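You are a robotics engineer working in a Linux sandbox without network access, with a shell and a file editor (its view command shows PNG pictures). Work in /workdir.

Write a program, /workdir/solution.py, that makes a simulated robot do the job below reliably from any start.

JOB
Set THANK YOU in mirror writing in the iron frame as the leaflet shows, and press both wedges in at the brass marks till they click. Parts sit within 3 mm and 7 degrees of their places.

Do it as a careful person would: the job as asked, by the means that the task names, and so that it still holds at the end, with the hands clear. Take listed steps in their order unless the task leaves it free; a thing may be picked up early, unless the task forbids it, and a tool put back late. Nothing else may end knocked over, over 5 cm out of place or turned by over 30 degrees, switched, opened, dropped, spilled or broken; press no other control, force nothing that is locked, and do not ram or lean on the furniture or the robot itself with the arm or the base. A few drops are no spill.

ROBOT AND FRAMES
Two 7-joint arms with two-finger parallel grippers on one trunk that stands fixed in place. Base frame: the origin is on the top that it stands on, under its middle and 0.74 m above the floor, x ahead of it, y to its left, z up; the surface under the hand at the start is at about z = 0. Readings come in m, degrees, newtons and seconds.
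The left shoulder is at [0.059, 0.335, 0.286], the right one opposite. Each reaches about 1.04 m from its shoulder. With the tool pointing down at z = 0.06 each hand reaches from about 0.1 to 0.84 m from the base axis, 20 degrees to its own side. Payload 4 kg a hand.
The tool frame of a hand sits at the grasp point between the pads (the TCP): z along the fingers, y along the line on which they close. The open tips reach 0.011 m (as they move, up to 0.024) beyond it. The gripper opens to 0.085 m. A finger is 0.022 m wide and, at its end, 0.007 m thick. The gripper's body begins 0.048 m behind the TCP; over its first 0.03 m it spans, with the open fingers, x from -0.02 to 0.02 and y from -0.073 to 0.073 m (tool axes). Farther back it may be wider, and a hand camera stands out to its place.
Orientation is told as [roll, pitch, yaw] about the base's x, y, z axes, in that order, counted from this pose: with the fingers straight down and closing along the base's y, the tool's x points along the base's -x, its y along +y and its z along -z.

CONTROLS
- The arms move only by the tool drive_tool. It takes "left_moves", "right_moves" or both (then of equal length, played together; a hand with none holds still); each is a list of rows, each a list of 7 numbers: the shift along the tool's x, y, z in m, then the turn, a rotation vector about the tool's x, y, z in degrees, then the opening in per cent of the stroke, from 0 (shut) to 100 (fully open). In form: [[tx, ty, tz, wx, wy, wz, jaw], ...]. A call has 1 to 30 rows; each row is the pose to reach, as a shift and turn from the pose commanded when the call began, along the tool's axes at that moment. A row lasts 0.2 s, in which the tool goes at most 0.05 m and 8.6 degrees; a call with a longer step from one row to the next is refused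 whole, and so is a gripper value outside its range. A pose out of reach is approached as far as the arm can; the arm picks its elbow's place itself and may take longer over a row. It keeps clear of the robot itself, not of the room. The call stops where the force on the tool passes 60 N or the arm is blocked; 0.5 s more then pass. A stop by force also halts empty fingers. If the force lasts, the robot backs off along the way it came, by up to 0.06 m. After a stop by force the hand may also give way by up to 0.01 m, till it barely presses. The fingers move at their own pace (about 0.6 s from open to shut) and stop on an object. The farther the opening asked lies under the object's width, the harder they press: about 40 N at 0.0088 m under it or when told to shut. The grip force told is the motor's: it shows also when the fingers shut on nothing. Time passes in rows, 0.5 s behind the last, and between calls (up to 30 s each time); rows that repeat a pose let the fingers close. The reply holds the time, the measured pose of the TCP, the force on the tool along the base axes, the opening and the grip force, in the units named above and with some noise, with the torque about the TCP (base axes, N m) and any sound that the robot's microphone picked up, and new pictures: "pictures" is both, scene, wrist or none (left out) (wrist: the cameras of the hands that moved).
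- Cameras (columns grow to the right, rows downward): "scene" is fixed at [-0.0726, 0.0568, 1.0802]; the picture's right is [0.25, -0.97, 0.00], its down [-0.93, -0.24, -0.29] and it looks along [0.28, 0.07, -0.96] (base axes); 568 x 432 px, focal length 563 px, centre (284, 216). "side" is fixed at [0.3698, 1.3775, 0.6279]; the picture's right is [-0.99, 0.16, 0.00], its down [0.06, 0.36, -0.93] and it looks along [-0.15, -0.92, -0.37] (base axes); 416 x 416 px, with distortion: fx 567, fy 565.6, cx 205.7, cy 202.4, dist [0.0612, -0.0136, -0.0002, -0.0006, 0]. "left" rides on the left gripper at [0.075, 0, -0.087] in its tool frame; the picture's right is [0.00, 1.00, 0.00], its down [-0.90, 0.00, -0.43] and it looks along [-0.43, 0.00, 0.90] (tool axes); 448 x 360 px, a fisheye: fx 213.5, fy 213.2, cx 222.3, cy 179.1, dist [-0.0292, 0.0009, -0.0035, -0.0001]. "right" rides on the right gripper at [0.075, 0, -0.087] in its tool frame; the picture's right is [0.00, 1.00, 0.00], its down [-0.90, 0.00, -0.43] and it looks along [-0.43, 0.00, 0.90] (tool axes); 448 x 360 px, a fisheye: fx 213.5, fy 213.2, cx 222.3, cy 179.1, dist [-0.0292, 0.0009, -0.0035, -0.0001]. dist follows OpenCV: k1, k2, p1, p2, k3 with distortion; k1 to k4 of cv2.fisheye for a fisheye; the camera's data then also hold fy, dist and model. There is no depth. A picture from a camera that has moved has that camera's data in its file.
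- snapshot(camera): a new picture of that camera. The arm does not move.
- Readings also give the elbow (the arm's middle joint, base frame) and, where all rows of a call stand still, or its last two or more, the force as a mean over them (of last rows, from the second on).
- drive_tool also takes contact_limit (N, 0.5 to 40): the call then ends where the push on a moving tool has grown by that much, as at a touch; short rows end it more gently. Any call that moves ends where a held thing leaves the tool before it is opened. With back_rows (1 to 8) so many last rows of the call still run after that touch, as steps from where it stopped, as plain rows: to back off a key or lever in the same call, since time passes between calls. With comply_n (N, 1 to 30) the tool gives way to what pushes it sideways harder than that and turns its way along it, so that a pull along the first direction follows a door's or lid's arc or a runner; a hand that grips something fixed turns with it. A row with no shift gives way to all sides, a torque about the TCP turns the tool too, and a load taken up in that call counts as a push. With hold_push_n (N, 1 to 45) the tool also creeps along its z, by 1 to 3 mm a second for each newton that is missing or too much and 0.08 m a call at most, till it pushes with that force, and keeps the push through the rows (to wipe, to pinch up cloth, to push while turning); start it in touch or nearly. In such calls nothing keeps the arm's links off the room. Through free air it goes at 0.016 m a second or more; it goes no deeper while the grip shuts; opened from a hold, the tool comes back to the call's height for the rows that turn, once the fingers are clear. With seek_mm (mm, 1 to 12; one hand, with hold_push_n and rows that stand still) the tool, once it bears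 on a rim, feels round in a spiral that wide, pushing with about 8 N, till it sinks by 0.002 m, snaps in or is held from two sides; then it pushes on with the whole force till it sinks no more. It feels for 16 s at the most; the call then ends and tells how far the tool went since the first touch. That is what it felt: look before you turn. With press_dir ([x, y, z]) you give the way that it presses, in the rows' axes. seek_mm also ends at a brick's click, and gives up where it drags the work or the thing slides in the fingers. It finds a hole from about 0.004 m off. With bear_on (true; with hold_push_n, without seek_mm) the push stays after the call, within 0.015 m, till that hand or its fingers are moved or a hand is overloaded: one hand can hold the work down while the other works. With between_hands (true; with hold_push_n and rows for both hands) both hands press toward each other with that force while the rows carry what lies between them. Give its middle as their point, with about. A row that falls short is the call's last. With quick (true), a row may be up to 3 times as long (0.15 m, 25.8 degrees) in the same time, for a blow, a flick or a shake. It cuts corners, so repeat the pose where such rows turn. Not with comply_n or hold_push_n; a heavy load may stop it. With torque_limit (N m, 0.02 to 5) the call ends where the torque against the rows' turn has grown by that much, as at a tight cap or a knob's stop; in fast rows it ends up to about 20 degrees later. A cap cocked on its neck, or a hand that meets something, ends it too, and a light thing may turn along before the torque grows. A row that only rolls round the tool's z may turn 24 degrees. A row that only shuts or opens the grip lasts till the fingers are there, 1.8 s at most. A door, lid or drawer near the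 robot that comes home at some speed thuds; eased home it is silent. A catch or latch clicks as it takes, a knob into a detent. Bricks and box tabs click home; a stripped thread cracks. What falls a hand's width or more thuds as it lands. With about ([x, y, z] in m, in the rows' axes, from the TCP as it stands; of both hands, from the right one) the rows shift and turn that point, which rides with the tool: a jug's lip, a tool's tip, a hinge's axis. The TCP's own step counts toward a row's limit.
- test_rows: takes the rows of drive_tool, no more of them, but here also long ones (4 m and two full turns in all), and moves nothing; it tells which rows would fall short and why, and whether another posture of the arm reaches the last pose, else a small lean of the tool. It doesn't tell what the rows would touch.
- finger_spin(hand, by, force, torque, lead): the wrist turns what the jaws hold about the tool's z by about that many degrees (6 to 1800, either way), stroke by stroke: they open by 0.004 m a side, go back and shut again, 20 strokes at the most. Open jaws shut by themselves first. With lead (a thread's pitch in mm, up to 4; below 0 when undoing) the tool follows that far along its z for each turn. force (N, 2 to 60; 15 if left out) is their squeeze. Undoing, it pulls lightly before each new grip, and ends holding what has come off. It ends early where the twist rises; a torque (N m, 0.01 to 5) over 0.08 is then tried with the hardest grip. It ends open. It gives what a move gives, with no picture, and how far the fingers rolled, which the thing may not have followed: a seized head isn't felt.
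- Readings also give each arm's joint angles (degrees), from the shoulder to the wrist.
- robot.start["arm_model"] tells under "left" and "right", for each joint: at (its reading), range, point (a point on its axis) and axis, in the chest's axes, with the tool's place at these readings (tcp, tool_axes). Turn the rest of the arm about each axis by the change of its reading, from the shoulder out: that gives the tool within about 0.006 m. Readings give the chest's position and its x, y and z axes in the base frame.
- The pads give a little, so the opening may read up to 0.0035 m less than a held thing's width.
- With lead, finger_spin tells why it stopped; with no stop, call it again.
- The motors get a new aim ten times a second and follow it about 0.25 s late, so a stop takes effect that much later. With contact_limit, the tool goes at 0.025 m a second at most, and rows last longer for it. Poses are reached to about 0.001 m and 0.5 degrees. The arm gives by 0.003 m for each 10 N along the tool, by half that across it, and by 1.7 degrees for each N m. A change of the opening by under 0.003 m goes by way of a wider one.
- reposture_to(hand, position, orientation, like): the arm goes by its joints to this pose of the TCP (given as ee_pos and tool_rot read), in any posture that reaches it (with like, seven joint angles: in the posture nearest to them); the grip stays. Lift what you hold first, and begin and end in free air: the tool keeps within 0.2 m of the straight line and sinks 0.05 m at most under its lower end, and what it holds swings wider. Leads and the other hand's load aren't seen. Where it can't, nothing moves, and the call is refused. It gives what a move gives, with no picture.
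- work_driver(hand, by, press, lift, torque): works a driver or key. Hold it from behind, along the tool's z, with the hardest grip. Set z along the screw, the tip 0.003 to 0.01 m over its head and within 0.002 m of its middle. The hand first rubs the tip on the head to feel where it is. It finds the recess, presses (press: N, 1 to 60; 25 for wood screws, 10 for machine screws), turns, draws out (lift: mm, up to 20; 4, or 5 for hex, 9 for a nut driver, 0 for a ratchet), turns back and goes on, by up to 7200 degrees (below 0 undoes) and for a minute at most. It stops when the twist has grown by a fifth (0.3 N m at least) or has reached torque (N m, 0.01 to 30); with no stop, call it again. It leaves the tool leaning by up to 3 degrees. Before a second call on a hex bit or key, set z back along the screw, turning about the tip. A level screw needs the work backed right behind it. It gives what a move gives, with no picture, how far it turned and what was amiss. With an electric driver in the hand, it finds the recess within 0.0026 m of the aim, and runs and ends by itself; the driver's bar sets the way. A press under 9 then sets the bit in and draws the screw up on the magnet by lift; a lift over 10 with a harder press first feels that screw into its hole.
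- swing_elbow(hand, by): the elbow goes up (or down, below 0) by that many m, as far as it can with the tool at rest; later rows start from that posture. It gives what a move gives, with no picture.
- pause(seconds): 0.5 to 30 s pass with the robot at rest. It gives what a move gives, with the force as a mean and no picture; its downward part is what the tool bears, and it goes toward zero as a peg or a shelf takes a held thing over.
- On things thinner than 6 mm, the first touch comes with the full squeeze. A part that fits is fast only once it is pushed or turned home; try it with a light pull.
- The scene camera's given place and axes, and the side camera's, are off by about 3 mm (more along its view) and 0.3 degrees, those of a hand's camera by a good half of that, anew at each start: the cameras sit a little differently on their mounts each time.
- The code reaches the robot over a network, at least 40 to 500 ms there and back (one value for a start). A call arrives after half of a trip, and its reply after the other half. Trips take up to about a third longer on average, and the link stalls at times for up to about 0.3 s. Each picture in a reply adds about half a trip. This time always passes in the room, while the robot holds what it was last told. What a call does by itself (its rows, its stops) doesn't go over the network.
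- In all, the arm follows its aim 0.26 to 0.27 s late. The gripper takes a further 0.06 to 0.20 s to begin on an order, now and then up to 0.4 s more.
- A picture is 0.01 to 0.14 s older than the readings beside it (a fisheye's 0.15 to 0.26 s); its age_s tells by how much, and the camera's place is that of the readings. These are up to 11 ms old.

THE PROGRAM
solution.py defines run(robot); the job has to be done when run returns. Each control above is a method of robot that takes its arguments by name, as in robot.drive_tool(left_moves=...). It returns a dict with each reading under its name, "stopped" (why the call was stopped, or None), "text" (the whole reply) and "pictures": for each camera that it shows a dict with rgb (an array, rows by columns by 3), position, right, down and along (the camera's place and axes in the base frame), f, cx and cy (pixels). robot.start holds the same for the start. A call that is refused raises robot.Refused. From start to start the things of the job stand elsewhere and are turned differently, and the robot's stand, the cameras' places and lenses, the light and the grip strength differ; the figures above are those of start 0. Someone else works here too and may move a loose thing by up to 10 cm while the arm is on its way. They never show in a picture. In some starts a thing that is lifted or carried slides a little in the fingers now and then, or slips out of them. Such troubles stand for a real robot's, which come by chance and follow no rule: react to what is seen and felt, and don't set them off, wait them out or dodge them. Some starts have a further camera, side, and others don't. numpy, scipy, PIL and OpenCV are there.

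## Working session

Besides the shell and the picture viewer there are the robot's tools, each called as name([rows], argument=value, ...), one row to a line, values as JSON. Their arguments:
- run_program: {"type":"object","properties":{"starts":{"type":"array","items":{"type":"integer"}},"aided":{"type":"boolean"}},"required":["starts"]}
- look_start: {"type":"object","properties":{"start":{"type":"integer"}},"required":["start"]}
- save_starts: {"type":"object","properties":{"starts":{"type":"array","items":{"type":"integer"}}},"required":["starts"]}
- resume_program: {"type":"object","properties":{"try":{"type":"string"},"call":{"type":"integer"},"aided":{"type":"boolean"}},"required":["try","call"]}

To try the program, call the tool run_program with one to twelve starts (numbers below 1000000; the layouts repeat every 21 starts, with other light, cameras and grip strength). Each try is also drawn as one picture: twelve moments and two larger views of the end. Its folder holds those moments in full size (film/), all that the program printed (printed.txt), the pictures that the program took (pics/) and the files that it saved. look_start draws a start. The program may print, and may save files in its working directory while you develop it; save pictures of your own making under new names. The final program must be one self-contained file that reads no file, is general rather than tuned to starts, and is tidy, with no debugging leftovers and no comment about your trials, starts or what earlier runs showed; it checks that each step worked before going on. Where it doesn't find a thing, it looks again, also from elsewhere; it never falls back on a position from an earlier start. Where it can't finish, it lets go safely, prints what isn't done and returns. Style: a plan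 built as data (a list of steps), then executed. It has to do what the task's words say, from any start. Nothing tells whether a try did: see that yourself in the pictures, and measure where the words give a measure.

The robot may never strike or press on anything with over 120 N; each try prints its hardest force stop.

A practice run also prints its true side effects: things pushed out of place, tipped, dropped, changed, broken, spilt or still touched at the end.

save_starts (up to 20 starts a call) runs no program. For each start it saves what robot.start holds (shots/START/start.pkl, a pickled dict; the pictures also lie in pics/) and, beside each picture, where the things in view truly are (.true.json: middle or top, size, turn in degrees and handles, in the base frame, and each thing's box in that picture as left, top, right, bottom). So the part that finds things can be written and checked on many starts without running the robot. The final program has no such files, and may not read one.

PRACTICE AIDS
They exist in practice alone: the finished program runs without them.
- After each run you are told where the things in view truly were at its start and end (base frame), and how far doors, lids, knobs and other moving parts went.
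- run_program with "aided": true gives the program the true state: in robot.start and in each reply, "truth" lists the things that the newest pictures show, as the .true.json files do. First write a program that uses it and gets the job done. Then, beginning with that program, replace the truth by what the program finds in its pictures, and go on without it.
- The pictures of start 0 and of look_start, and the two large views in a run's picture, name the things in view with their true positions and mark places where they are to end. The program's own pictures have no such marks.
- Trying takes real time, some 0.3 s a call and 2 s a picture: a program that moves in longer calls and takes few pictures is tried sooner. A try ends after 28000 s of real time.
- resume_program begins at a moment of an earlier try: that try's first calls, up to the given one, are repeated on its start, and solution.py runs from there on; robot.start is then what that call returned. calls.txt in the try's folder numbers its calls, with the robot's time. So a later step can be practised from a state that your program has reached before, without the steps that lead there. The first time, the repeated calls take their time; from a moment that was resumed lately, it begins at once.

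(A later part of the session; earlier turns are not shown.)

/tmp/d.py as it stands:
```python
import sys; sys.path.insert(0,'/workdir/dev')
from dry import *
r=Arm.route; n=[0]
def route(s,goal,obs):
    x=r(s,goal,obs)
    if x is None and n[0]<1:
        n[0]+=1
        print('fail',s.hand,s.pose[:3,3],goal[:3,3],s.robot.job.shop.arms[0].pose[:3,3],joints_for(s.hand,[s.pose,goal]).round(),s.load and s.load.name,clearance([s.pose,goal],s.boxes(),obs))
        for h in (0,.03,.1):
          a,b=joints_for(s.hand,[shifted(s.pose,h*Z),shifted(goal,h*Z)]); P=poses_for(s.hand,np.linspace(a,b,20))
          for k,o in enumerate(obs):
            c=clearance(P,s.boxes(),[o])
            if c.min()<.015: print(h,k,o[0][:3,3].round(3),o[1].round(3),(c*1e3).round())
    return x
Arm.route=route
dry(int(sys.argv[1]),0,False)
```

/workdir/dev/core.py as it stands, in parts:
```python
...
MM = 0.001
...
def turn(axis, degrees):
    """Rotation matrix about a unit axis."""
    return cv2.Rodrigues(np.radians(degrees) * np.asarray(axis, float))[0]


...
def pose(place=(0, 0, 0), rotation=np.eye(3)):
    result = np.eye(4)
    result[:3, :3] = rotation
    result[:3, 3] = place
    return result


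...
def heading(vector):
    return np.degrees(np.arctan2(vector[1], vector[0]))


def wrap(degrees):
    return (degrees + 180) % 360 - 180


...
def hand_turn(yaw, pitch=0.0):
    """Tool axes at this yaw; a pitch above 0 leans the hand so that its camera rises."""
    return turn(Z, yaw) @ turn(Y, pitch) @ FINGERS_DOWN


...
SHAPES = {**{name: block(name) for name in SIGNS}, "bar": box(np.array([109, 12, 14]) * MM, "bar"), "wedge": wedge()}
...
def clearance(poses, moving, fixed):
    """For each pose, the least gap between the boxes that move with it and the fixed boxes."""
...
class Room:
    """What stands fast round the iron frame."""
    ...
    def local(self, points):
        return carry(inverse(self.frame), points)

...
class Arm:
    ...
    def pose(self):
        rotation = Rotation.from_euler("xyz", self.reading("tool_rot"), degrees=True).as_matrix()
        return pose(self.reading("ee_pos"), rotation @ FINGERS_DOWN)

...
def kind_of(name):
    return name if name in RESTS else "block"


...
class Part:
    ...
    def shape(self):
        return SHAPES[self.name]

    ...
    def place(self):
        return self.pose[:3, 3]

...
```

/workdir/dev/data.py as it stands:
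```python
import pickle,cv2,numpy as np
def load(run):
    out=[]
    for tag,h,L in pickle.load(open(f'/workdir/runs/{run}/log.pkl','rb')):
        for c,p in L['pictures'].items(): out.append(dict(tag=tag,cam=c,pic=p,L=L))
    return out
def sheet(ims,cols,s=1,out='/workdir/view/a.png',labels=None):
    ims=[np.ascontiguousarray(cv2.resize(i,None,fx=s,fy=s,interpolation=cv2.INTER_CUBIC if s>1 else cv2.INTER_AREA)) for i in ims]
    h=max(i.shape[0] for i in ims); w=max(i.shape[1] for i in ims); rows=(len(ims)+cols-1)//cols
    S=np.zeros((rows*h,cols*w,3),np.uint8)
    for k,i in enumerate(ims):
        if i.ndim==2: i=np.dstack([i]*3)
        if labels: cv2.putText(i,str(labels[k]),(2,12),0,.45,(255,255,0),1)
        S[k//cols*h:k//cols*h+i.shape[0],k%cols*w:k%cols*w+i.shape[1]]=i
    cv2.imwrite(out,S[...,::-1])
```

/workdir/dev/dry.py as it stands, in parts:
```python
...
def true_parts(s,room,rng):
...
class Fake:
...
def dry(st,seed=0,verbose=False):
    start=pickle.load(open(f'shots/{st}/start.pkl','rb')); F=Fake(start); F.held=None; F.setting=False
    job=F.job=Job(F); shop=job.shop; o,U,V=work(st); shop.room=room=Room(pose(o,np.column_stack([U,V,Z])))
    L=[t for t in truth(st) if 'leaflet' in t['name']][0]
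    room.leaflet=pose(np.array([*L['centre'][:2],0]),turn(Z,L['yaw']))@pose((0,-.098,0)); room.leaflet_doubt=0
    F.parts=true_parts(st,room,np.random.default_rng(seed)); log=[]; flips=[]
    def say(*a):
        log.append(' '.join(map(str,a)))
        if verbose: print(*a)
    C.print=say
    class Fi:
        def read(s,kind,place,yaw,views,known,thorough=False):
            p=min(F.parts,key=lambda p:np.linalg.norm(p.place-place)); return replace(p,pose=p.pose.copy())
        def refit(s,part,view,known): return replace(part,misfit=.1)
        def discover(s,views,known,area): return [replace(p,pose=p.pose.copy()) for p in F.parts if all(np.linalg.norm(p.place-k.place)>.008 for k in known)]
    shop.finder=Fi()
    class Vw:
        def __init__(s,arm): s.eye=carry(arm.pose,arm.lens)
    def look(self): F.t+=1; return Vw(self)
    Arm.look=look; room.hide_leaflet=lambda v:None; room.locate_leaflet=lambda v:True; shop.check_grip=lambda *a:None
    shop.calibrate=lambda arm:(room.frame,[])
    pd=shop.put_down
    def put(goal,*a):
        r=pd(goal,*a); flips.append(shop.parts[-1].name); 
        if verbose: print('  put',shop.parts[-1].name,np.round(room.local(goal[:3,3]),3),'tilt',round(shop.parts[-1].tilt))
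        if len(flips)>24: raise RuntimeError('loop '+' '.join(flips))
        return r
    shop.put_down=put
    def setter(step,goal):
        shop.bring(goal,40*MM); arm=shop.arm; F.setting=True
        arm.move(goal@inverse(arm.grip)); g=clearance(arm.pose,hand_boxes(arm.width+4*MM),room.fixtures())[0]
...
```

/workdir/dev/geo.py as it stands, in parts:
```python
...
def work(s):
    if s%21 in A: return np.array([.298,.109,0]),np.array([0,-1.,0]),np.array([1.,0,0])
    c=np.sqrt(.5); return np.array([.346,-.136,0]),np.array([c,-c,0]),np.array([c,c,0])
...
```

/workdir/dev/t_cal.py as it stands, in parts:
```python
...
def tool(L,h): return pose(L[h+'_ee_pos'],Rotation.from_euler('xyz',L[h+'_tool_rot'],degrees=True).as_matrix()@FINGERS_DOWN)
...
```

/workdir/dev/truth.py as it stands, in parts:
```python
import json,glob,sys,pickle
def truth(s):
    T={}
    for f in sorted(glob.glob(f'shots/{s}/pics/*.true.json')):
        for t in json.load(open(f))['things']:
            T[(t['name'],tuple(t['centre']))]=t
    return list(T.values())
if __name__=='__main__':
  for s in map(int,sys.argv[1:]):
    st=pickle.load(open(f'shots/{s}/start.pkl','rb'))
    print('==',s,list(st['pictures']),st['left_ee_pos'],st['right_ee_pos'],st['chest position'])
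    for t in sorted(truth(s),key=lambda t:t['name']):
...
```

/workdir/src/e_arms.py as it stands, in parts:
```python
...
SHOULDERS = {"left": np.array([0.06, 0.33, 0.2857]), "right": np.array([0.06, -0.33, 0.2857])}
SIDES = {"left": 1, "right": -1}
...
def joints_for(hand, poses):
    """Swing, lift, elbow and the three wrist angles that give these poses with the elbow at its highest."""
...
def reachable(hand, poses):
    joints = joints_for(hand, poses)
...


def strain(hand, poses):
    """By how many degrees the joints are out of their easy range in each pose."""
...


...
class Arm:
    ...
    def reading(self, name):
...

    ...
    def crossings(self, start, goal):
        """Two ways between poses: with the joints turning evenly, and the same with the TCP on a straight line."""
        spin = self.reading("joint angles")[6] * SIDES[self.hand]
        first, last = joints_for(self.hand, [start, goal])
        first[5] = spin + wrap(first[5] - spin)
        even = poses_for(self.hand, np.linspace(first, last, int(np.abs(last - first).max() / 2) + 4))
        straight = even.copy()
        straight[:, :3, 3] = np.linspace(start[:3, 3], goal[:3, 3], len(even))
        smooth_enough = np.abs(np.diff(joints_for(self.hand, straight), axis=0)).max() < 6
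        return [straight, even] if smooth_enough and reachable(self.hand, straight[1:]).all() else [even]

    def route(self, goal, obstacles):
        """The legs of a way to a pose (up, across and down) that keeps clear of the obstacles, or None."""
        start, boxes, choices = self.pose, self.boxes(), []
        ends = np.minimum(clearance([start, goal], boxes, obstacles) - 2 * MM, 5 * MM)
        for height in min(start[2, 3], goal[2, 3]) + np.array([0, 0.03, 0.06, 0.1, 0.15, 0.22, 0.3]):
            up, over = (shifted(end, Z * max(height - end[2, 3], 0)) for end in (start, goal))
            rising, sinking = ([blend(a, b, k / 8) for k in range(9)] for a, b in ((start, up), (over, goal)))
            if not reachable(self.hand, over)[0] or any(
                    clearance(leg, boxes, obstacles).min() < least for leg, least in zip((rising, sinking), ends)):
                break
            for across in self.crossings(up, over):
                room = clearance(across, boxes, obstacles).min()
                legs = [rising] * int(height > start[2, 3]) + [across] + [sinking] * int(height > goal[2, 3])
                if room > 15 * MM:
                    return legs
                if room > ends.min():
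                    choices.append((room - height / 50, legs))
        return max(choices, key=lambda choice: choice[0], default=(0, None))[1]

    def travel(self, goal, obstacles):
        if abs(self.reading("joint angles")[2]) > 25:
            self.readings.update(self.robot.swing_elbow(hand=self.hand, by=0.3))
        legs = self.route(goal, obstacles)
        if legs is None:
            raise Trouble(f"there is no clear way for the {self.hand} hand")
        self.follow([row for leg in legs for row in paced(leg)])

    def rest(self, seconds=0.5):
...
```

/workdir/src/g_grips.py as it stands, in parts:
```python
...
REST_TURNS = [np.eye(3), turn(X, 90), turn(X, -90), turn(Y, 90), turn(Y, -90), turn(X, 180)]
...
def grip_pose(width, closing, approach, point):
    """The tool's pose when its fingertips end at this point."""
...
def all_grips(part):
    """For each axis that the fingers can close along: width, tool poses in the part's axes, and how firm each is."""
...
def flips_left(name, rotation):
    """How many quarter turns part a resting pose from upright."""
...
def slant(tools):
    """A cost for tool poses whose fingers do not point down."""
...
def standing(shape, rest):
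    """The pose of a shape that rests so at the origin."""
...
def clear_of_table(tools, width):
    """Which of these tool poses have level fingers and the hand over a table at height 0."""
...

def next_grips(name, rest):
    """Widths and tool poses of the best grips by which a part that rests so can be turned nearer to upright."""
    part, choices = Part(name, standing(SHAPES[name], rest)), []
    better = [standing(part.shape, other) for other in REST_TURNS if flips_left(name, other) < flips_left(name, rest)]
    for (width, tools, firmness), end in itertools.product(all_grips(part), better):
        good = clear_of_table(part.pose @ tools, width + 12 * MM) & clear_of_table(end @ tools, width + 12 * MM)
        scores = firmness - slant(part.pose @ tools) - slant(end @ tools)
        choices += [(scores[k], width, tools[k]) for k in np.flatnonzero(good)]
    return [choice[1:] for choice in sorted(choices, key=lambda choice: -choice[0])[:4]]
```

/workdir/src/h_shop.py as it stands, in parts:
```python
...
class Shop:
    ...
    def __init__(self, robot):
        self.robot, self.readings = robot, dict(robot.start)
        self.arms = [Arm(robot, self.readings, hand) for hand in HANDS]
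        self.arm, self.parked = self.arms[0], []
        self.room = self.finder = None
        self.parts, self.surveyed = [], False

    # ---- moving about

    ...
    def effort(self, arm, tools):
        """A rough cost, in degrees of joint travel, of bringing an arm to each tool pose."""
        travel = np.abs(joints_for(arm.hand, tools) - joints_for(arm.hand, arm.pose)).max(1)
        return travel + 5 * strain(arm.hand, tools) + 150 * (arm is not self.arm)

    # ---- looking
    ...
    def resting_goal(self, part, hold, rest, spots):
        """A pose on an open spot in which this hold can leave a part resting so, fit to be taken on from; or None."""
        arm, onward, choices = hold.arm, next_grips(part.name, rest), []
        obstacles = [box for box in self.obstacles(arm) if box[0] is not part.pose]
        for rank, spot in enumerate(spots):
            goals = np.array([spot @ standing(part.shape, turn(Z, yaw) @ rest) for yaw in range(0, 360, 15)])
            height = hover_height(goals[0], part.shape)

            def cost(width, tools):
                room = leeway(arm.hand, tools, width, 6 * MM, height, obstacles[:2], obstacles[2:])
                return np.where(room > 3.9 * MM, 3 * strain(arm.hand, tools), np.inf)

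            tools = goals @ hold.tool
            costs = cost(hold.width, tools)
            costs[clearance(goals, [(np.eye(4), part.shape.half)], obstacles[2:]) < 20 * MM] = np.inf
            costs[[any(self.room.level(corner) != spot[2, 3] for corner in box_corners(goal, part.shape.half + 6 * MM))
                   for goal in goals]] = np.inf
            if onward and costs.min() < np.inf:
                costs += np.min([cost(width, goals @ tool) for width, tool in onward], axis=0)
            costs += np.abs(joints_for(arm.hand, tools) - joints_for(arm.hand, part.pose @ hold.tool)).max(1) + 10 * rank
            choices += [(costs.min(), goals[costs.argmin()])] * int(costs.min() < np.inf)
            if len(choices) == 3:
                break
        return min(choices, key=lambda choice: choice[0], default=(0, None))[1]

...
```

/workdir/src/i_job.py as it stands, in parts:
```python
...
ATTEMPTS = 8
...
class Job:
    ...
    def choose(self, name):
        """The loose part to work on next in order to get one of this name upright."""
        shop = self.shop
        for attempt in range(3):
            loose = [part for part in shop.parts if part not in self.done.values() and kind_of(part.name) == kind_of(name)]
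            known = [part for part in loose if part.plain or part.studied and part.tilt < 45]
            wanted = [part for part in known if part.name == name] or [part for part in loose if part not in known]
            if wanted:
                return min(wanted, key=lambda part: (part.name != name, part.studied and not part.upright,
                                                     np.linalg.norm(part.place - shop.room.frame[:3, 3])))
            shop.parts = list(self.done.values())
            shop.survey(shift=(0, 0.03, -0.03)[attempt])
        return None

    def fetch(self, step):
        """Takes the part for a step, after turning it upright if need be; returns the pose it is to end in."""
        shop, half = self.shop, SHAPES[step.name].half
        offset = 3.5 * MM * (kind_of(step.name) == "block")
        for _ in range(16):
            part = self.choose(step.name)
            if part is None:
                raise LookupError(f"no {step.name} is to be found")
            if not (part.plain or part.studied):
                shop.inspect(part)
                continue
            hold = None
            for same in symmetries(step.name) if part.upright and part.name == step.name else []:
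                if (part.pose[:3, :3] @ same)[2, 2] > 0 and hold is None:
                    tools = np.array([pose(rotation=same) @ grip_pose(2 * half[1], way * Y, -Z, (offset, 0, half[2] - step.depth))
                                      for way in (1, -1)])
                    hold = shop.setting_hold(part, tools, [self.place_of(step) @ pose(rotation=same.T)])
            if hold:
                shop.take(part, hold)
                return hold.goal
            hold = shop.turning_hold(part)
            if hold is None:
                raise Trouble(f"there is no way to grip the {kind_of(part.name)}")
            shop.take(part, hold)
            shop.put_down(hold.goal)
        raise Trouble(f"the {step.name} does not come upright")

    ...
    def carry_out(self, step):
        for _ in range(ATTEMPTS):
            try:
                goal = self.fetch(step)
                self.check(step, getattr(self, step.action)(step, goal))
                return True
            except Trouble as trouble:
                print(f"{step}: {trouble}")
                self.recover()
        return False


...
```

```bash
cd /workdir && python - <<'E'
p='dev/dry.py'; s=open(p).read()
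s=s.replace("""    L=[t for t in truth(st) if 'leaflet' in t['name']][0]
    room.leaflet=pose(np.array([*L['centre'][:2],0]),turn(Z,L['yaw']))@pose((0,-.098,0)); room.leaflet_doubt=0
""","""    L=[t for t in truth(st) if 'leaflet' in t['name']]
    room.leaflet=pose(np.array([*L[0]['centre'][:2],0]),turn(Z,L[0]['yaw']))@pose((0,-.098,0)) if L else room.frame@pose((0,.177,0)); room.leaflet_doubt=0
""")
s=s.replace("if len(flips)>24:","if len(flips)>14 or flips[-5:]==flips[-1:]*5:")
s=s.replace("""    pd=shop.put_down
""","""    pd=shop.put_down; th=shop.turning_hold
    def thold(part):
        h=th(part)
        if verbose: print('  hold',part.name,np.round(room.local(part.place),3),'up',np.round(part.pose[2,:3],1),'signdir',np.round(part.pose[:3,2]@room.frame[:3,:3],1),h and (h.arm.hand,round(h.width*1e3),h.gap,np.round(h.tool[:3,2],2),np.round(h.tool[:3,3]*1e3),'rest',np.round(h.goal[2,:3])))
        return h
    shop.turning_hold=thold
""")
open(p,'w').write(s)
E
timeout 570 python dev/dry.py 3 5 12 20 v | grep -v '^  *File\|\^\^\|~~' | cut -c1-220
```

```text
  hold A [-0.047  0.161  0.012] up [-1. -0. -0.] signdir [-0.3  1.  -0. ] ('left', 25, 0.006, array([0.97, 0.  , 0.26]), array([-20.,   0.,  -1.]), 'rest', array([-1.,  0.,  0.]))
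  put A [-0.135 -0.05   0.02 ] tilt 90
  hold A [-0.135 -0.05   0.02 ] up [-1. -0.  0.] signdir [0. 1. 0.] ('left', 25, 0.006, array([ 0.87,  0.  , -0.5 ]), array([-18.,   0.,  15.]), 'rest', array([0., 0., 1.]))
  put A [-0.075 -0.23   0.012] tilt 0
  hold A [-0.075 -0.23   0.012] up [0. 0. 1.] signdir [-0.  0.  1.] ('left', 25, 0.006, array([ 0.5 ,  0.  , -0.87]), array([-15.,   0.,  18.]), 'rest', array([0., 0., 1.]))
  put A [-0.075 -0.23   0.012] tilt 0
  hold A [-0.075 -0.23   0.012] up [-0. -0.  1.] signdir [-0. -0.  1.] ('left', 25, 0.006, array([ 0.5 ,  0.  , -0.87]), array([-15.,   0.,  18.]), 'rest', array([0., 0., 1.]))
  put A [-0.075 -0.23   0.012] tilt 0
  hold A [-0.075 -0.23   0.012] up [-0. -0.  1.] signdir [-0. -0.  1.] ('left', 25, 0.006, array([ 0.5 ,  0.  , -0.87]), array([-15.,   0.,  18.]), 'rest', array([0., 0., 1.]))
  put A [-0.075 -0.23   0.012] tilt 0
3 BAD 15 sim 230 cpu 14 flips A A A A A bumps [] 
     Traceback (most recent call last):
    if not job.carry_out(step): ok=False; break
    goal = self.fetch(step)
    shop.put_down(hold.goal)
    if len(flips)>14 or flips[-5:]==flips[-1:]*5: raise RuntimeError('loop '+' '.join(flips))
RuntimeError: loop A A A A A

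  hold N [ 0.054 -0.14   0.012] up [0. 0. 1.] signdir [0. 0. 1.] ('right', 21, 0.006, array([ 0.  ,  0.26, -0.97]), array([ 0., -1., 18.]), 'rest', array([0., 0., 1.]))
  put N [ 0.06  -0.14   0.012] tilt 0
  hold N [ 0.06  -0.14   0.012] up [0. 0. 1.] signdir [-0.  0.  1.] ('right', 21, 0.006, array([ 0.  ,  0.26, -0.97]), array([ 0., -1., 18.]), 'rest', array([0., 0., 1.]))
  put N [ 0.06  -0.14   0.012] tilt 0
  hold N [ 0.06  -0.14   0.012] up [0. 0. 1.] signdir [-0.  0.  1.] ('right', 21, 0.006, array([ 0.  ,  0.26, -0.97]), array([ 0., -1., 18.]), 'rest', array([0., 0., 1.]))
  put N [ 0.06  -0.14   0.012] tilt 0
  hold N [ 0.06  -0.14   0.012] up [-0.  0.  1.] signdir [-0.  0.  1.] ('right', 21, 0.006, array([ 0.  ,  0.26, -0.97]), array([ 0., -1., 18.]), 'rest', array([0., 0., 1.]))
  put N [ 0.06  -0.14   0.012] tilt 0
  hold N [ 0.06  -0.14   0.012] up [-0.  0.  1.] signdir [-0.  0.  1.] ('right', 21, 0.006, array([ 0.  ,  0.26, -0.97]), array([ 0., -1., 18.]), 'rest', array([0., 0., 1.]))
  put N [ 0.06  -0.14   0.012] tilt 0
5 BAD 14 sim 179 cpu 15 flips N N N N N bumps [] 
     Traceback (most recent call last):
    if not job.carry_out(step): ok=False; break
    goal = self.fetch(step)
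    shop.put_down(hold.goal)
    if len(flips)>14 or flips[-5:]==flips[-1:]*5: raise RuntimeError('loop '+' '.join(flips))
RuntimeError: loop N N N N N

  hold K [-0.048 -0.226  0.012] up [0. 0. 1.] signdir [0. 0. 1.] ('right', 23, 0.006, array([ 0.  , -0.5 , -0.87]), array([ 0.,  6., 18.]), 'rest', array([0., 0., 1.]))
  put K [-0.045 -0.215  0.012] tilt 0
  hold K [-0.045 -0.215  0.012] up [ 0. -0.  1.] signdir [-0.  0.  1.] ('right', 23, 0.006, array([ 0.  , -0.5 , -0.87]), array([ 0.,  6., 18.]), 'rest', array([0., 0., 1.]))
  put K [-0.045 -0.215  0.012] tilt 0
  hold K [-0.045 -0.215  0.012] up [0. 0. 1.] signdir [-0. -0.  1.] ('right', 23, 0.006, array([ 0.  , -0.5 , -0.87]), array([ 0.,  6., 18.]), 'rest', array([0., 0., 1.]))
  put K [-0.045 -0.215  0.012] tilt 0
  hold K [-0.045 -0.215  0.012] up [-0.  0.  1.] signdir [ 0. -0.  1.] ('right', 23, 0.006, array([ 0.  , -0.5 , -0.87]), array([ 0.,  6., 18.]), 'rest', array([0., 0., 1.]))
  put K [-0.045 -0.215  0.012] tilt 0
  hold K [-0.045 -0.215  0.012] up [ 0. -0.  1.] signdir [-0.  0.  1.] ('right', 23, 0.006, array([ 0.  , -0.5 , -0.87]), array([ 0.,  6., 18.]), 'rest', array([0., 0., 1.]))
  put K [-0.045 -0.215  0.012] tilt 0
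12 BAD 15 sim 149 cpu 12 flips K K K K K bumps [] 
     Traceback (most recent call last):
    if not job.carry_out(step): ok=False; break
    goal = self.fetch(step)
    shop.put_down(hold.goal)
    if len(flips)>14 or flips[-5:]==flips[-1:]*5: raise RuntimeError('loop '+' '.join(flips))
RuntimeError: loop K K K K K

  hold T [-0.241 -0.134  0.012] up [0. 0. 1.] signdir [0. 0. 1.] ('left', 25, 0.006, array([ 0.5 ,  0.  , -0.87]), array([-10.,   0.,  17.]), 'rest', array([0., 0., 1.]))
  put T [-0.135 -0.065  0.02 ] tilt 0
  hold heart [-0.069 -0.209  0.012] up [0. 0. 1.] signdir [0. 0. 1.] ('right', 22, 0.006, array([ 0.  ,  0.5 , -0.87]), array([ 0., -6., 18.]), 'rest', array([0., 0., 1.]))
  put heart [-0.045 -0.14   0.012] tilt 0
  hold heart [-0.045 -0.14   0.012] up [-0.  0.  1.] signdir [0. 0. 1.] ('right', 22, 0.006, array([ 0.  ,  0.5 , -0.87]), array([ 0., -6., 18.]), 'rest', array([0., 0., 1.]))
  put heart [-0.045 -0.14   0.012] tilt 0
  hold heart [-0.045 -0.14   0.012] up [-0. -0.  1.] signdir [-0. -0.  1.] ('right', 22, 0.006, array([ 0.  ,  0.5 , -0.87]), array([ 0., -6., 18.]), 'rest', array([0., 0., 1.]))
  put heart [-0.045 -0.14   0.012] tilt 0
  hold heart [-0.045 -0.14   0.012] up [-0.  0.  1.] signdir [0. 0. 1.] ('right', 22, 0.006, array([ 0.  ,  0.5 , -0.87]), array([ 0., -6., 18.]), 'rest', array([0., 0., 1.]))
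  put heart [-0.045 -0.14   0.012] tilt 0
  hold heart [-0.045 -0.14   0.012] up [ 0. -0.  1.] signdir [-0. -0.  1.] ('right', 22, 0.006, array([ 0.  ,  0.5 , -0.87]), array([ 0., -6., 18.]), 'rest', array([0., 0., 1.]))
  put heart [-0.045 -0.14   0.012] tilt 0
20 BAD 15 sim 330 cpu 14 flips T heart heart heart heart heart bumps [] 
     Traceback (most recent call last):
    if not job.carry_out(step): ok=False; break
    goal = self.fetch(step)
    shop.put_down(hold.goal)
    if len(flips)>14 or flips[-5:]==flips[-1:]*5: raise RuntimeError('loop '+' '.join(flips))
RuntimeError: loop T heart heart heart heart heart
```

```bash
cd /workdir && for s in 0 2 11; do python /tmp/d.py $s 2>&1 | head -8 | cut -c1-200; done
```

```text
fail right [0.17947961 0.12877821 0.08892123] [0.14789189 0.12670846 0.07262154] [0.06 0.56 0.26] [[ 64.  45.  86.  19.  64.  40.]
 [104.  53.  89. -42.  69. -35.]] N [0.03       0.01630724]
0 14 [0.045 0.    0.088] [0.045 0.035 0.022] [30. 30. 30. 30. 30. 30. 30. 30. 30. 30. 28. 23. 16. 10.  7.  7. 11. 15.
 21. 27.]
0 17 [0.06  0.33  0.175] [0.048 0.02  0.175] [30. 30. 30. 30. 30. 30. 30. 30. 30. 28. 17. 19. 15.  5. -4. 15. 30. 30.
 30. 30.]
0 18 [0.06  0.33  0.175] [0.048 0.02  0.175] [30. 30. 30. 30. 30. 30. 30. 30. 21. 11. 15. 11.  1. -9. -4. 15. 30. 30.
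 30. 30.]
fail right [ 0.5332 -0.4697  0.2713] [0.19936538 0.13819668 0.15315361] [0.28650578 0.29006092 0.26      ] [[-16.  27.  78.   0.  75. 164.]
 [ 76.  34.  89.  -5.  60. 124.]] None [0.03 0.03]
0 31 [0.287 0.29  0.331] [0.024 0.077 0.024] [30. 30. 30. 30. 30. 30. 30. 30. 30. 30. 30. 30. 30. 30. 30. 30. 30. 13.
  6. 30.]
0 35 [0.287 0.29  0.535] [0.052 0.06  0.085] [30. 30. 30. 30. 30. 30. 30. 30. 30. 30. 30. 30. 30. 30. 30. 30. 30. 20.
 12. 30.]
0 37 [0.146 0.315 0.636] [0.07  0.055 0.207] [30. 30. 30. 30. 30. 30. 30. 30. 30. 30. 30. 30. 30. 30. 30. 30. 30. 10.
 12. 30.]
fail left [ 0.33045724 -0.22467224  0.08854592] [0.06 0.56 0.26] [ 0.33045724 -0.22467224  0.08854592] [[ -61.   48.   75.   -9.   50. -130.]
 [  90.   -7.  123.    0.   65.   -0.]] None [0.0170757 0.03     ]
0 9 [0.574 0.109 0.122] [0.213 0.155 0.026] [ 30.  30.  29.   1. -18. -27. -26. -16.   5.  30.  30.  30.  30.  30.
  30.  30.  30.  30.  30.  30.]
0.03 9 [0.574 0.109 0.122] [0.213 0.155 0.026] [ 30.  30.  30.  16.  -2. -11. -10.   0.  21.  30.  30.  30.  30.  30.
  30.  30.  30.  30.  30.  30.]
0.03 44 [ 0.29  -0.33   0.331] [0.024 0.077 0.024] [13. 30. 30. 30. 30. 30. 30. 30. 30. 30. 30. 30. 30. 30. 30. 30. 30. 30.
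 30. 30.]
```

```bash
cd /workdir && python - <<'E'
import sys; sys.path.insert(0,'dev')
from data import *
import glob
ims=[];lab=[]
for s in (2,3,4,7,8,9,10,12,13,14):
    for c in ('side',):
        for f in glob.glob(f'shots/{s}/pics/*{c}.png'): ims.append(cv2.imread(f)[...,::-1]); lab.append(f'{s}{c}')
ims=ims[:3];lab=lab[:3]
for s,c in ((2,'scene'),(2,'left'),(3,'left')):
    ims.append(cv2.imread(glob.glob(f'shots/{s}/pics/*{c}.png')[0])[...,::-1]); lab.append(f'{s}{c}')
sheet(ims,3,labels=lab)
E
```

```text
(no output)
```

View /workdir/view/a.png

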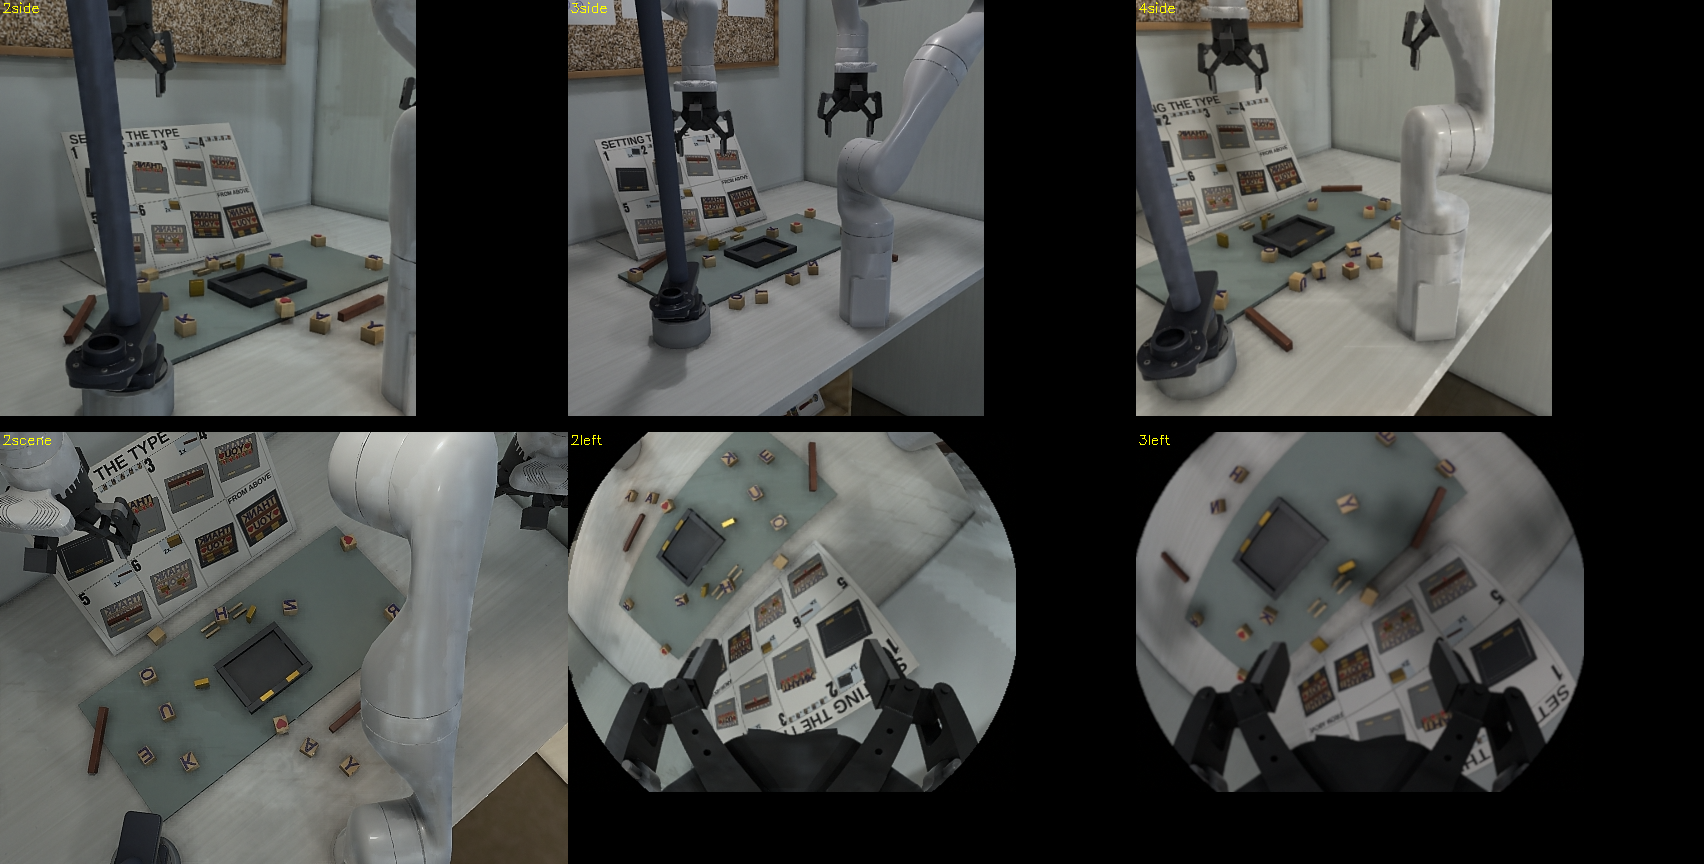

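```bash
cd /workdir && python - <<'E'
p='src/e_arms.py'; s=open(p).read()
s=s.replace('''        spin = self.reading("joint angles")[6] * SIDES[self.hand]
        first, last = joints_for(self.hand, [start, goal])
        first[5] = spin + wrap(first[5] - spin)
''','''        first, last = joints_for(self.hand, [start, goal])
        if abs(first[5]) > 150:
            spin = self.reading("joint angles")[6] * SIDES[self.hand]
            first[5] = spin + wrap(first[5] - spin)
''')
s=s.replace('''    def route(self, goal, obstacles):
        """The legs of a way to a pose (up, across and down) that keeps clear of the obstacles, or None."""
        start, boxes, choices = self.pose, self.boxes(), []
''','''    def route(self, start, goal, obstacles):
        """The legs of a way between poses (up, across and down) that keeps clear of the obstacles, or None."""
        boxes, choices = self.boxes(), []
''')
s=s.replace('''        legs = self.route(goal, obstacles)
        if legs is None:
''','''        legs = self.route(self.pose, goal, obstacles) or self.detour(goal, obstacles)
        if legs is None:
''')
s=s.replace('''    def travel(self''','''    def detour(self, goal, obstacles):
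        """The legs of a way to a pose by way of a halt in free air, or None."""
        halts = np.array([pose(SHOULDERS[self.hand] * (1, 1, 0) + turn(Z, swing) @ (radius, 0, height), hand_turn(swing + spin))
                          for swing, radius, height, spin in itertools.product(
                              range(-75, 76, 25), (0.26, 0.38, 0.5), (0.13, 0.25, 0.38), (70, 125, 180, 235, 290))])
        halts = halts[reachable(self.hand, halts) & (clearance(halts, self.boxes(), obstacles) > 20 * MM)]
        ends = joints_for(self.hand, [self.pose, goal])
        lengths = np.linalg.norm(joints_for(self.hand, halts)[:, None] - ends, axis=-1).sum(1)
        for halt in halts[np.argsort(lengths)][:40]:
            first = self.route(self.pose, halt, obstacles)
            second = first and self.route(halt, goal, obstacles)
            if second:
                return first + second
        return None

    def travel(self''')
open(p,'w').write(s)

p='src/g_grips.py'; s=open(p).read()
a=s.index('def next_grips')
s=s[:a]+'''def setting_grips(name, depth):
    """The two tool poses, in its own axes, in which an upright part is held to be set."""
    half, offset = SHAPES[name].half, 3.5 * MM * (kind_of(name) == "block")
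    return np.array([grip_pose(2 * half[1], way * Y, -Z, (offset, 0, half[2] - depth)) for way in (1, -1)])


def next_grips(name, rest):
    """What may come next for a part that rests so: each a width and tool poses that all have to be free."""
    part, choices = Part(name, standing(SHAPES[name], rest)), []
    better = [standing(part.shape, other) for other in REST_TURNS if flips_left(name, other) < flips_left(name, rest)]
    if not better:
        return [(2 * part.shape.half[1], pose(rotation=rest.T) @ setting_grips(name, 10 * MM))]
    for (width, tools, firmness), end in itertools.product(all_grips(part), better):
        good = clear_of_table(part.pose @ tools, width + 12 * MM) & clear_of_table(end @ tools, width + 12 * MM)
        scores = firmness - slant(part.pose @ tools) - slant(end @ tools)
        choices += [(scores[k], width, tools[[k]]) for k in np.flatnonzero(good)]
    return [choice[1:] for choice in sorted(choices, key=lambda choice: -choice[0])[:4]]
'''
open(p,'w').write(s)

p='src/h_shop.py'; s=open(p).read()
s=s.replace('''                costs += np.min([cost(width, goals @ tool) for width, tool in onward], axis=0)''',
'''                costs += np.min([np.max([cost(width, goals @ tool) for tool in group], axis=0) for width, group in onward], axis=0)''')
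s=s.replace('''        return travel + 5 * strain(arm.hand, tools) + 150 * (arm is not self.arm)
''','''        return travel + 5 * strain(arm.hand, tools) + 150 * (arm is not self.arm) + self.chance(len(travel))

    def chance(self, count):
        """Random costs that grow with each setback, so that a new attempt differs from the last."""
        return self.random.uniform(0, 120 * min(self.setbacks, 4), count)
''')
s=s.replace('''        self.parts, self.surveyed = [], False
''','''        self.parts, self.surveyed = [], False
        self.random, self.setbacks = np.random.default_rng(0), 0
''')
s=s.replace('''.max(1) + 10 * rank
''','''.max(1)
            costs += 10 * rank + self.chance(len(costs))
''')
open(p,'w').write(s)

p='src/i_job.py'; s=open(p).read()
s=s.replace('''        shop, half = self.shop, SHAPES[step.name].half
        offset = 3.5 * MM * (kind_of(step.name) == "block")
''','''        shop = self.shop
''')
s=s.replace('''                    tools = np.array([pose(rotation=same) @ grip_pose(2 * half[1], way * Y, -Z, (offset, 0, half[2] - step.depth))
                                      for way in (1, -1)])
''','''                    tools = pose(rotation=same) @ setting_grips(step.name, step.depth)
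''')
s=s.replace('''        for _ in range(ATTEMPTS):
            try:
''','''        for self.shop.setbacks in range(ATTEMPTS):
            try:
''')
open(p,'w').write(s)
E
sed -i 's/def route(s,goal,obs):/def route(s,goal,obs):/; s/r=Arm.route/r=Arm.detour/; s/Arm.route=route/Arm.detour=route/' /tmp/d.py
cat > dev/dryall.sh <<'E'
cd /workdir; python dev/build.py >/dev/null
timeout 570 python dev/dry.py 0 1 2 3 4 5 6 7 8 9 10 > /tmp/a.txt 2>&1 & timeout 570 python dev/dry.py 11 12 13 14 15 16 17 18 19 20 >/tmp/b.txt 2>&1; wait; cat /tmp/a.txt /tmp/b.txt | grep -v '^  *File\|\^\^\|~~\|^$' | cut -c1-200
E
export OMP_NUM_THREADS=1 OPENBLAS_NUM_THREADS=1; bash dev/dryall.sh
```

```text
0 OK  14 sim 491 cpu 21 flips N H T bumps []
1 OK  15 sim 541 cpu 23 flips T U U heart heart bumps []
2 OK  15 sim 536 cpu 18 flips T T heart Y bar bumps []
3 OK  15 sim 540 cpu 14 flips A A wedge wedge bumps []
4 BAD 15 sim 459 cpu 56 flips H T U Y bumps [] 
     set bar (bar at 0, -26 mm): there is no clear way for the left hand
5 BAD 14 sim 452 cpu 8 flips N A U O bumps [] 
     set bar (bar at 0, -26 mm): there is no way to grip the bar
6 OK  16 sim 622 cpu 11 flips K A T bar U bar wedge wedge bumps []
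7 OK  14 sim 540 cpu 10 flips N N T heart wedge bumps []
8 OK  15 sim 678 cpu 18 flips K N N U bar bar wedge wedge wedge bumps []
9 BAD 15 sim 183 cpu 6 flips  bumps [] 
     set bar (bar at 0, 11 mm): there is no way to grip the bar
10 OK  14 sim 576 cpu 10 flips K K N U wedge bumps []
11 BAD 14 sim 491 cpu 22 flips K N N Y heart bumps [] 
     set bar (bar at 0, -26 mm): there is no way to grip the bar
12 OK  15 sim 581 cpu 28 flips K O O O heart bar bumps [(439, np.float64(-3.5)), (439, np.float64(-6.6)), (439, np.float64(-8.4)), (439, np.float64(-7.0))] 
     set block (O at -1, -7 mm): there is no clear way for the left hand
13 OK  14 sim 538 cpu 13 flips U O Y bar wedge bumps []
14 OK  15 sim 441 cpu 5 flips bar Y bumps []
15 BAD 15 sim 304 cpu 13 flips K N heart bumps [] 
     set block (U at -23, -7 mm): there is no way to grip the block
16 OK  15 sim 468 cpu 6 flips N heart bar bumps []
17 OK  14 sim 479 cpu 7 flips U O wedge bumps []
18 OK  15 sim 504 cpu 10 flips K H H bar bumps []
19 BAD 14 sim 440 cpu 9 flips N A U heart bumps [] 
     set bar (bar at 0, -26 mm): there is no way to grip the bar
20 OK  15 sim 526 cpu 7 flips T heart Y bar bumps []
```

```bash
cd /workdir && export OMP_NUM_THREADS=1 OPENBLAS_NUM_THREADS=1; for s in 5 9 11 15 19; do python dev/dry.py $s v | grep 'None' | head -1; done; python - <<'E'
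import sys; sys.path.insert(0,'/workdir/dev')
from dry import *
for st in (5,9,11,15,19):
    o,U,V=work(st); room=Room(pose(o,np.column_stack([U,V,Z])))
    P=true_parts(st,room,np.random.default_rng(0))
    print(st,[(p.name,np.round(room.local(p.place)*1e3).tolist(),np.round(p.place[:2],2).tolist(),round(heading(p.pose[:3,0]@room.frame[:3,:3])),round(p.tilt)) for p in P if p.name=='bar' or st==15 and p.place[0]<.22])
E
python /tmp/d.py 4 | head -8 | cut -c1-250
```

```text
  hold bar [ 0.386 -0.029  0.007] up [0. 0. 1.] signdir [0. 0. 1.] None
  hold bar [-0.059  0.15   0.014] up [ 0.1 -0.5  0.9] signdir [0.  0.5 0.9] None
  hold bar [ 0.099 -0.16   0.007] up [0. 0. 1.] signdir [0. 0. 1.] None
  hold U [-0.341 -0.066  0.012] up [0. 0. 1.] signdir [0. 0. 1.] None
  hold bar [-0.301  0.044  0.006] up [-0.  1. -0.] signdir [-1.  -0.1 -0. ] None
5 [('bar', [-178.0, -19.0, 16.0], [0.28, 0.29], 115, 0), ('bar', [386.0, -29.0, 7.0], [0.27, -0.28], -151, 0)]
9 [('bar', [-59.0, 150.0, 14.0], [0.41, 0.01], -9, 28), ('bar', [305.0, 62.0, 14.0], [0.6, -0.31], -53, 10)]
11 [('bar', [-141.0, 57.0, 16.0], [0.36, 0.25], 57, 0), ('bar', [99.0, -160.0, 7.0], [0.14, 0.01], -168, 0)]
15 [('A', [-124.0, -88.0, 20.0], [0.2, -0.11], 131, 0), ('K', [-37.0, -255.0, 12.0], [0.14, -0.29], -50, 0), ('bar', [-179.0, 121.0, 16.0], [0.3, 0.08], 175, 0), ('U', [-341.0, -66.0, 12.0], [0.06, 0.06], 152, 0), ('bar', [139.0, 115.0, 16.0], [0.53, -0.15], -23, 0)]
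19 [('bar', [-301.0, 44.0, 6.0], [0.34, 0.41], -86, 90), ('bar', [114.0, -45.0, 16.0], [0.25, -0.0], -80, 0)]
fail left [0.28650578 0.29006092 0.26      ] [ 0.03917915 -0.10630686  0.07899961] [0.28650578 0.29006092 0.26      ] [[ -10.   -7.  123.   -0.   65.    0.]
 [-112.   70.   59.   29.  105. -155.]] None [0.03       0.00102824]
0 13 [-0.002  0.     0.055] [0.057 0.055 0.055] [30. 30. 30. 30. 30. 30. 30. 30. 30. 30. 30. 30. 30. 30. 30. 30. 30. 14.
  0.  1.]
0 20 [ 0.06  -0.33   0.175] [0.048 0.02  0.175] [ 30.  30.  30.  30.  30.  30.  30.  30.  30.  30.  30.  30.  30.  30.
 -10. -40. -34.   1.  30.  30.]
0 21 [ 0.06  -0.33   0.175] [0.048 0.02  0.175] [ 30.  30.  30.  30.  30.  30.  30.  30.  30.  30.  30.  30.  30.  30.
 -20. -33. -13.  28.  30.  30.]
```

```bash
cd /workdir && python - <<'E'
import sys; sys.path.insert(0,'dev')
from data import *
import glob
ims=[];lab=[]
for s in (15,11,9):
  for c in ('scene','side','left','right'):
    g=glob.glob(f'shots/{s}/pics/*{c}.png')
    ims.append(cv2.imread(g[0])[...,::-1] if g else np.zeros((10,10,3),np.uint8)); lab.append(f'{s}{c}')
sheet(ims,4,s=.85,labels=lab)
E
```

```text
(no output)
```

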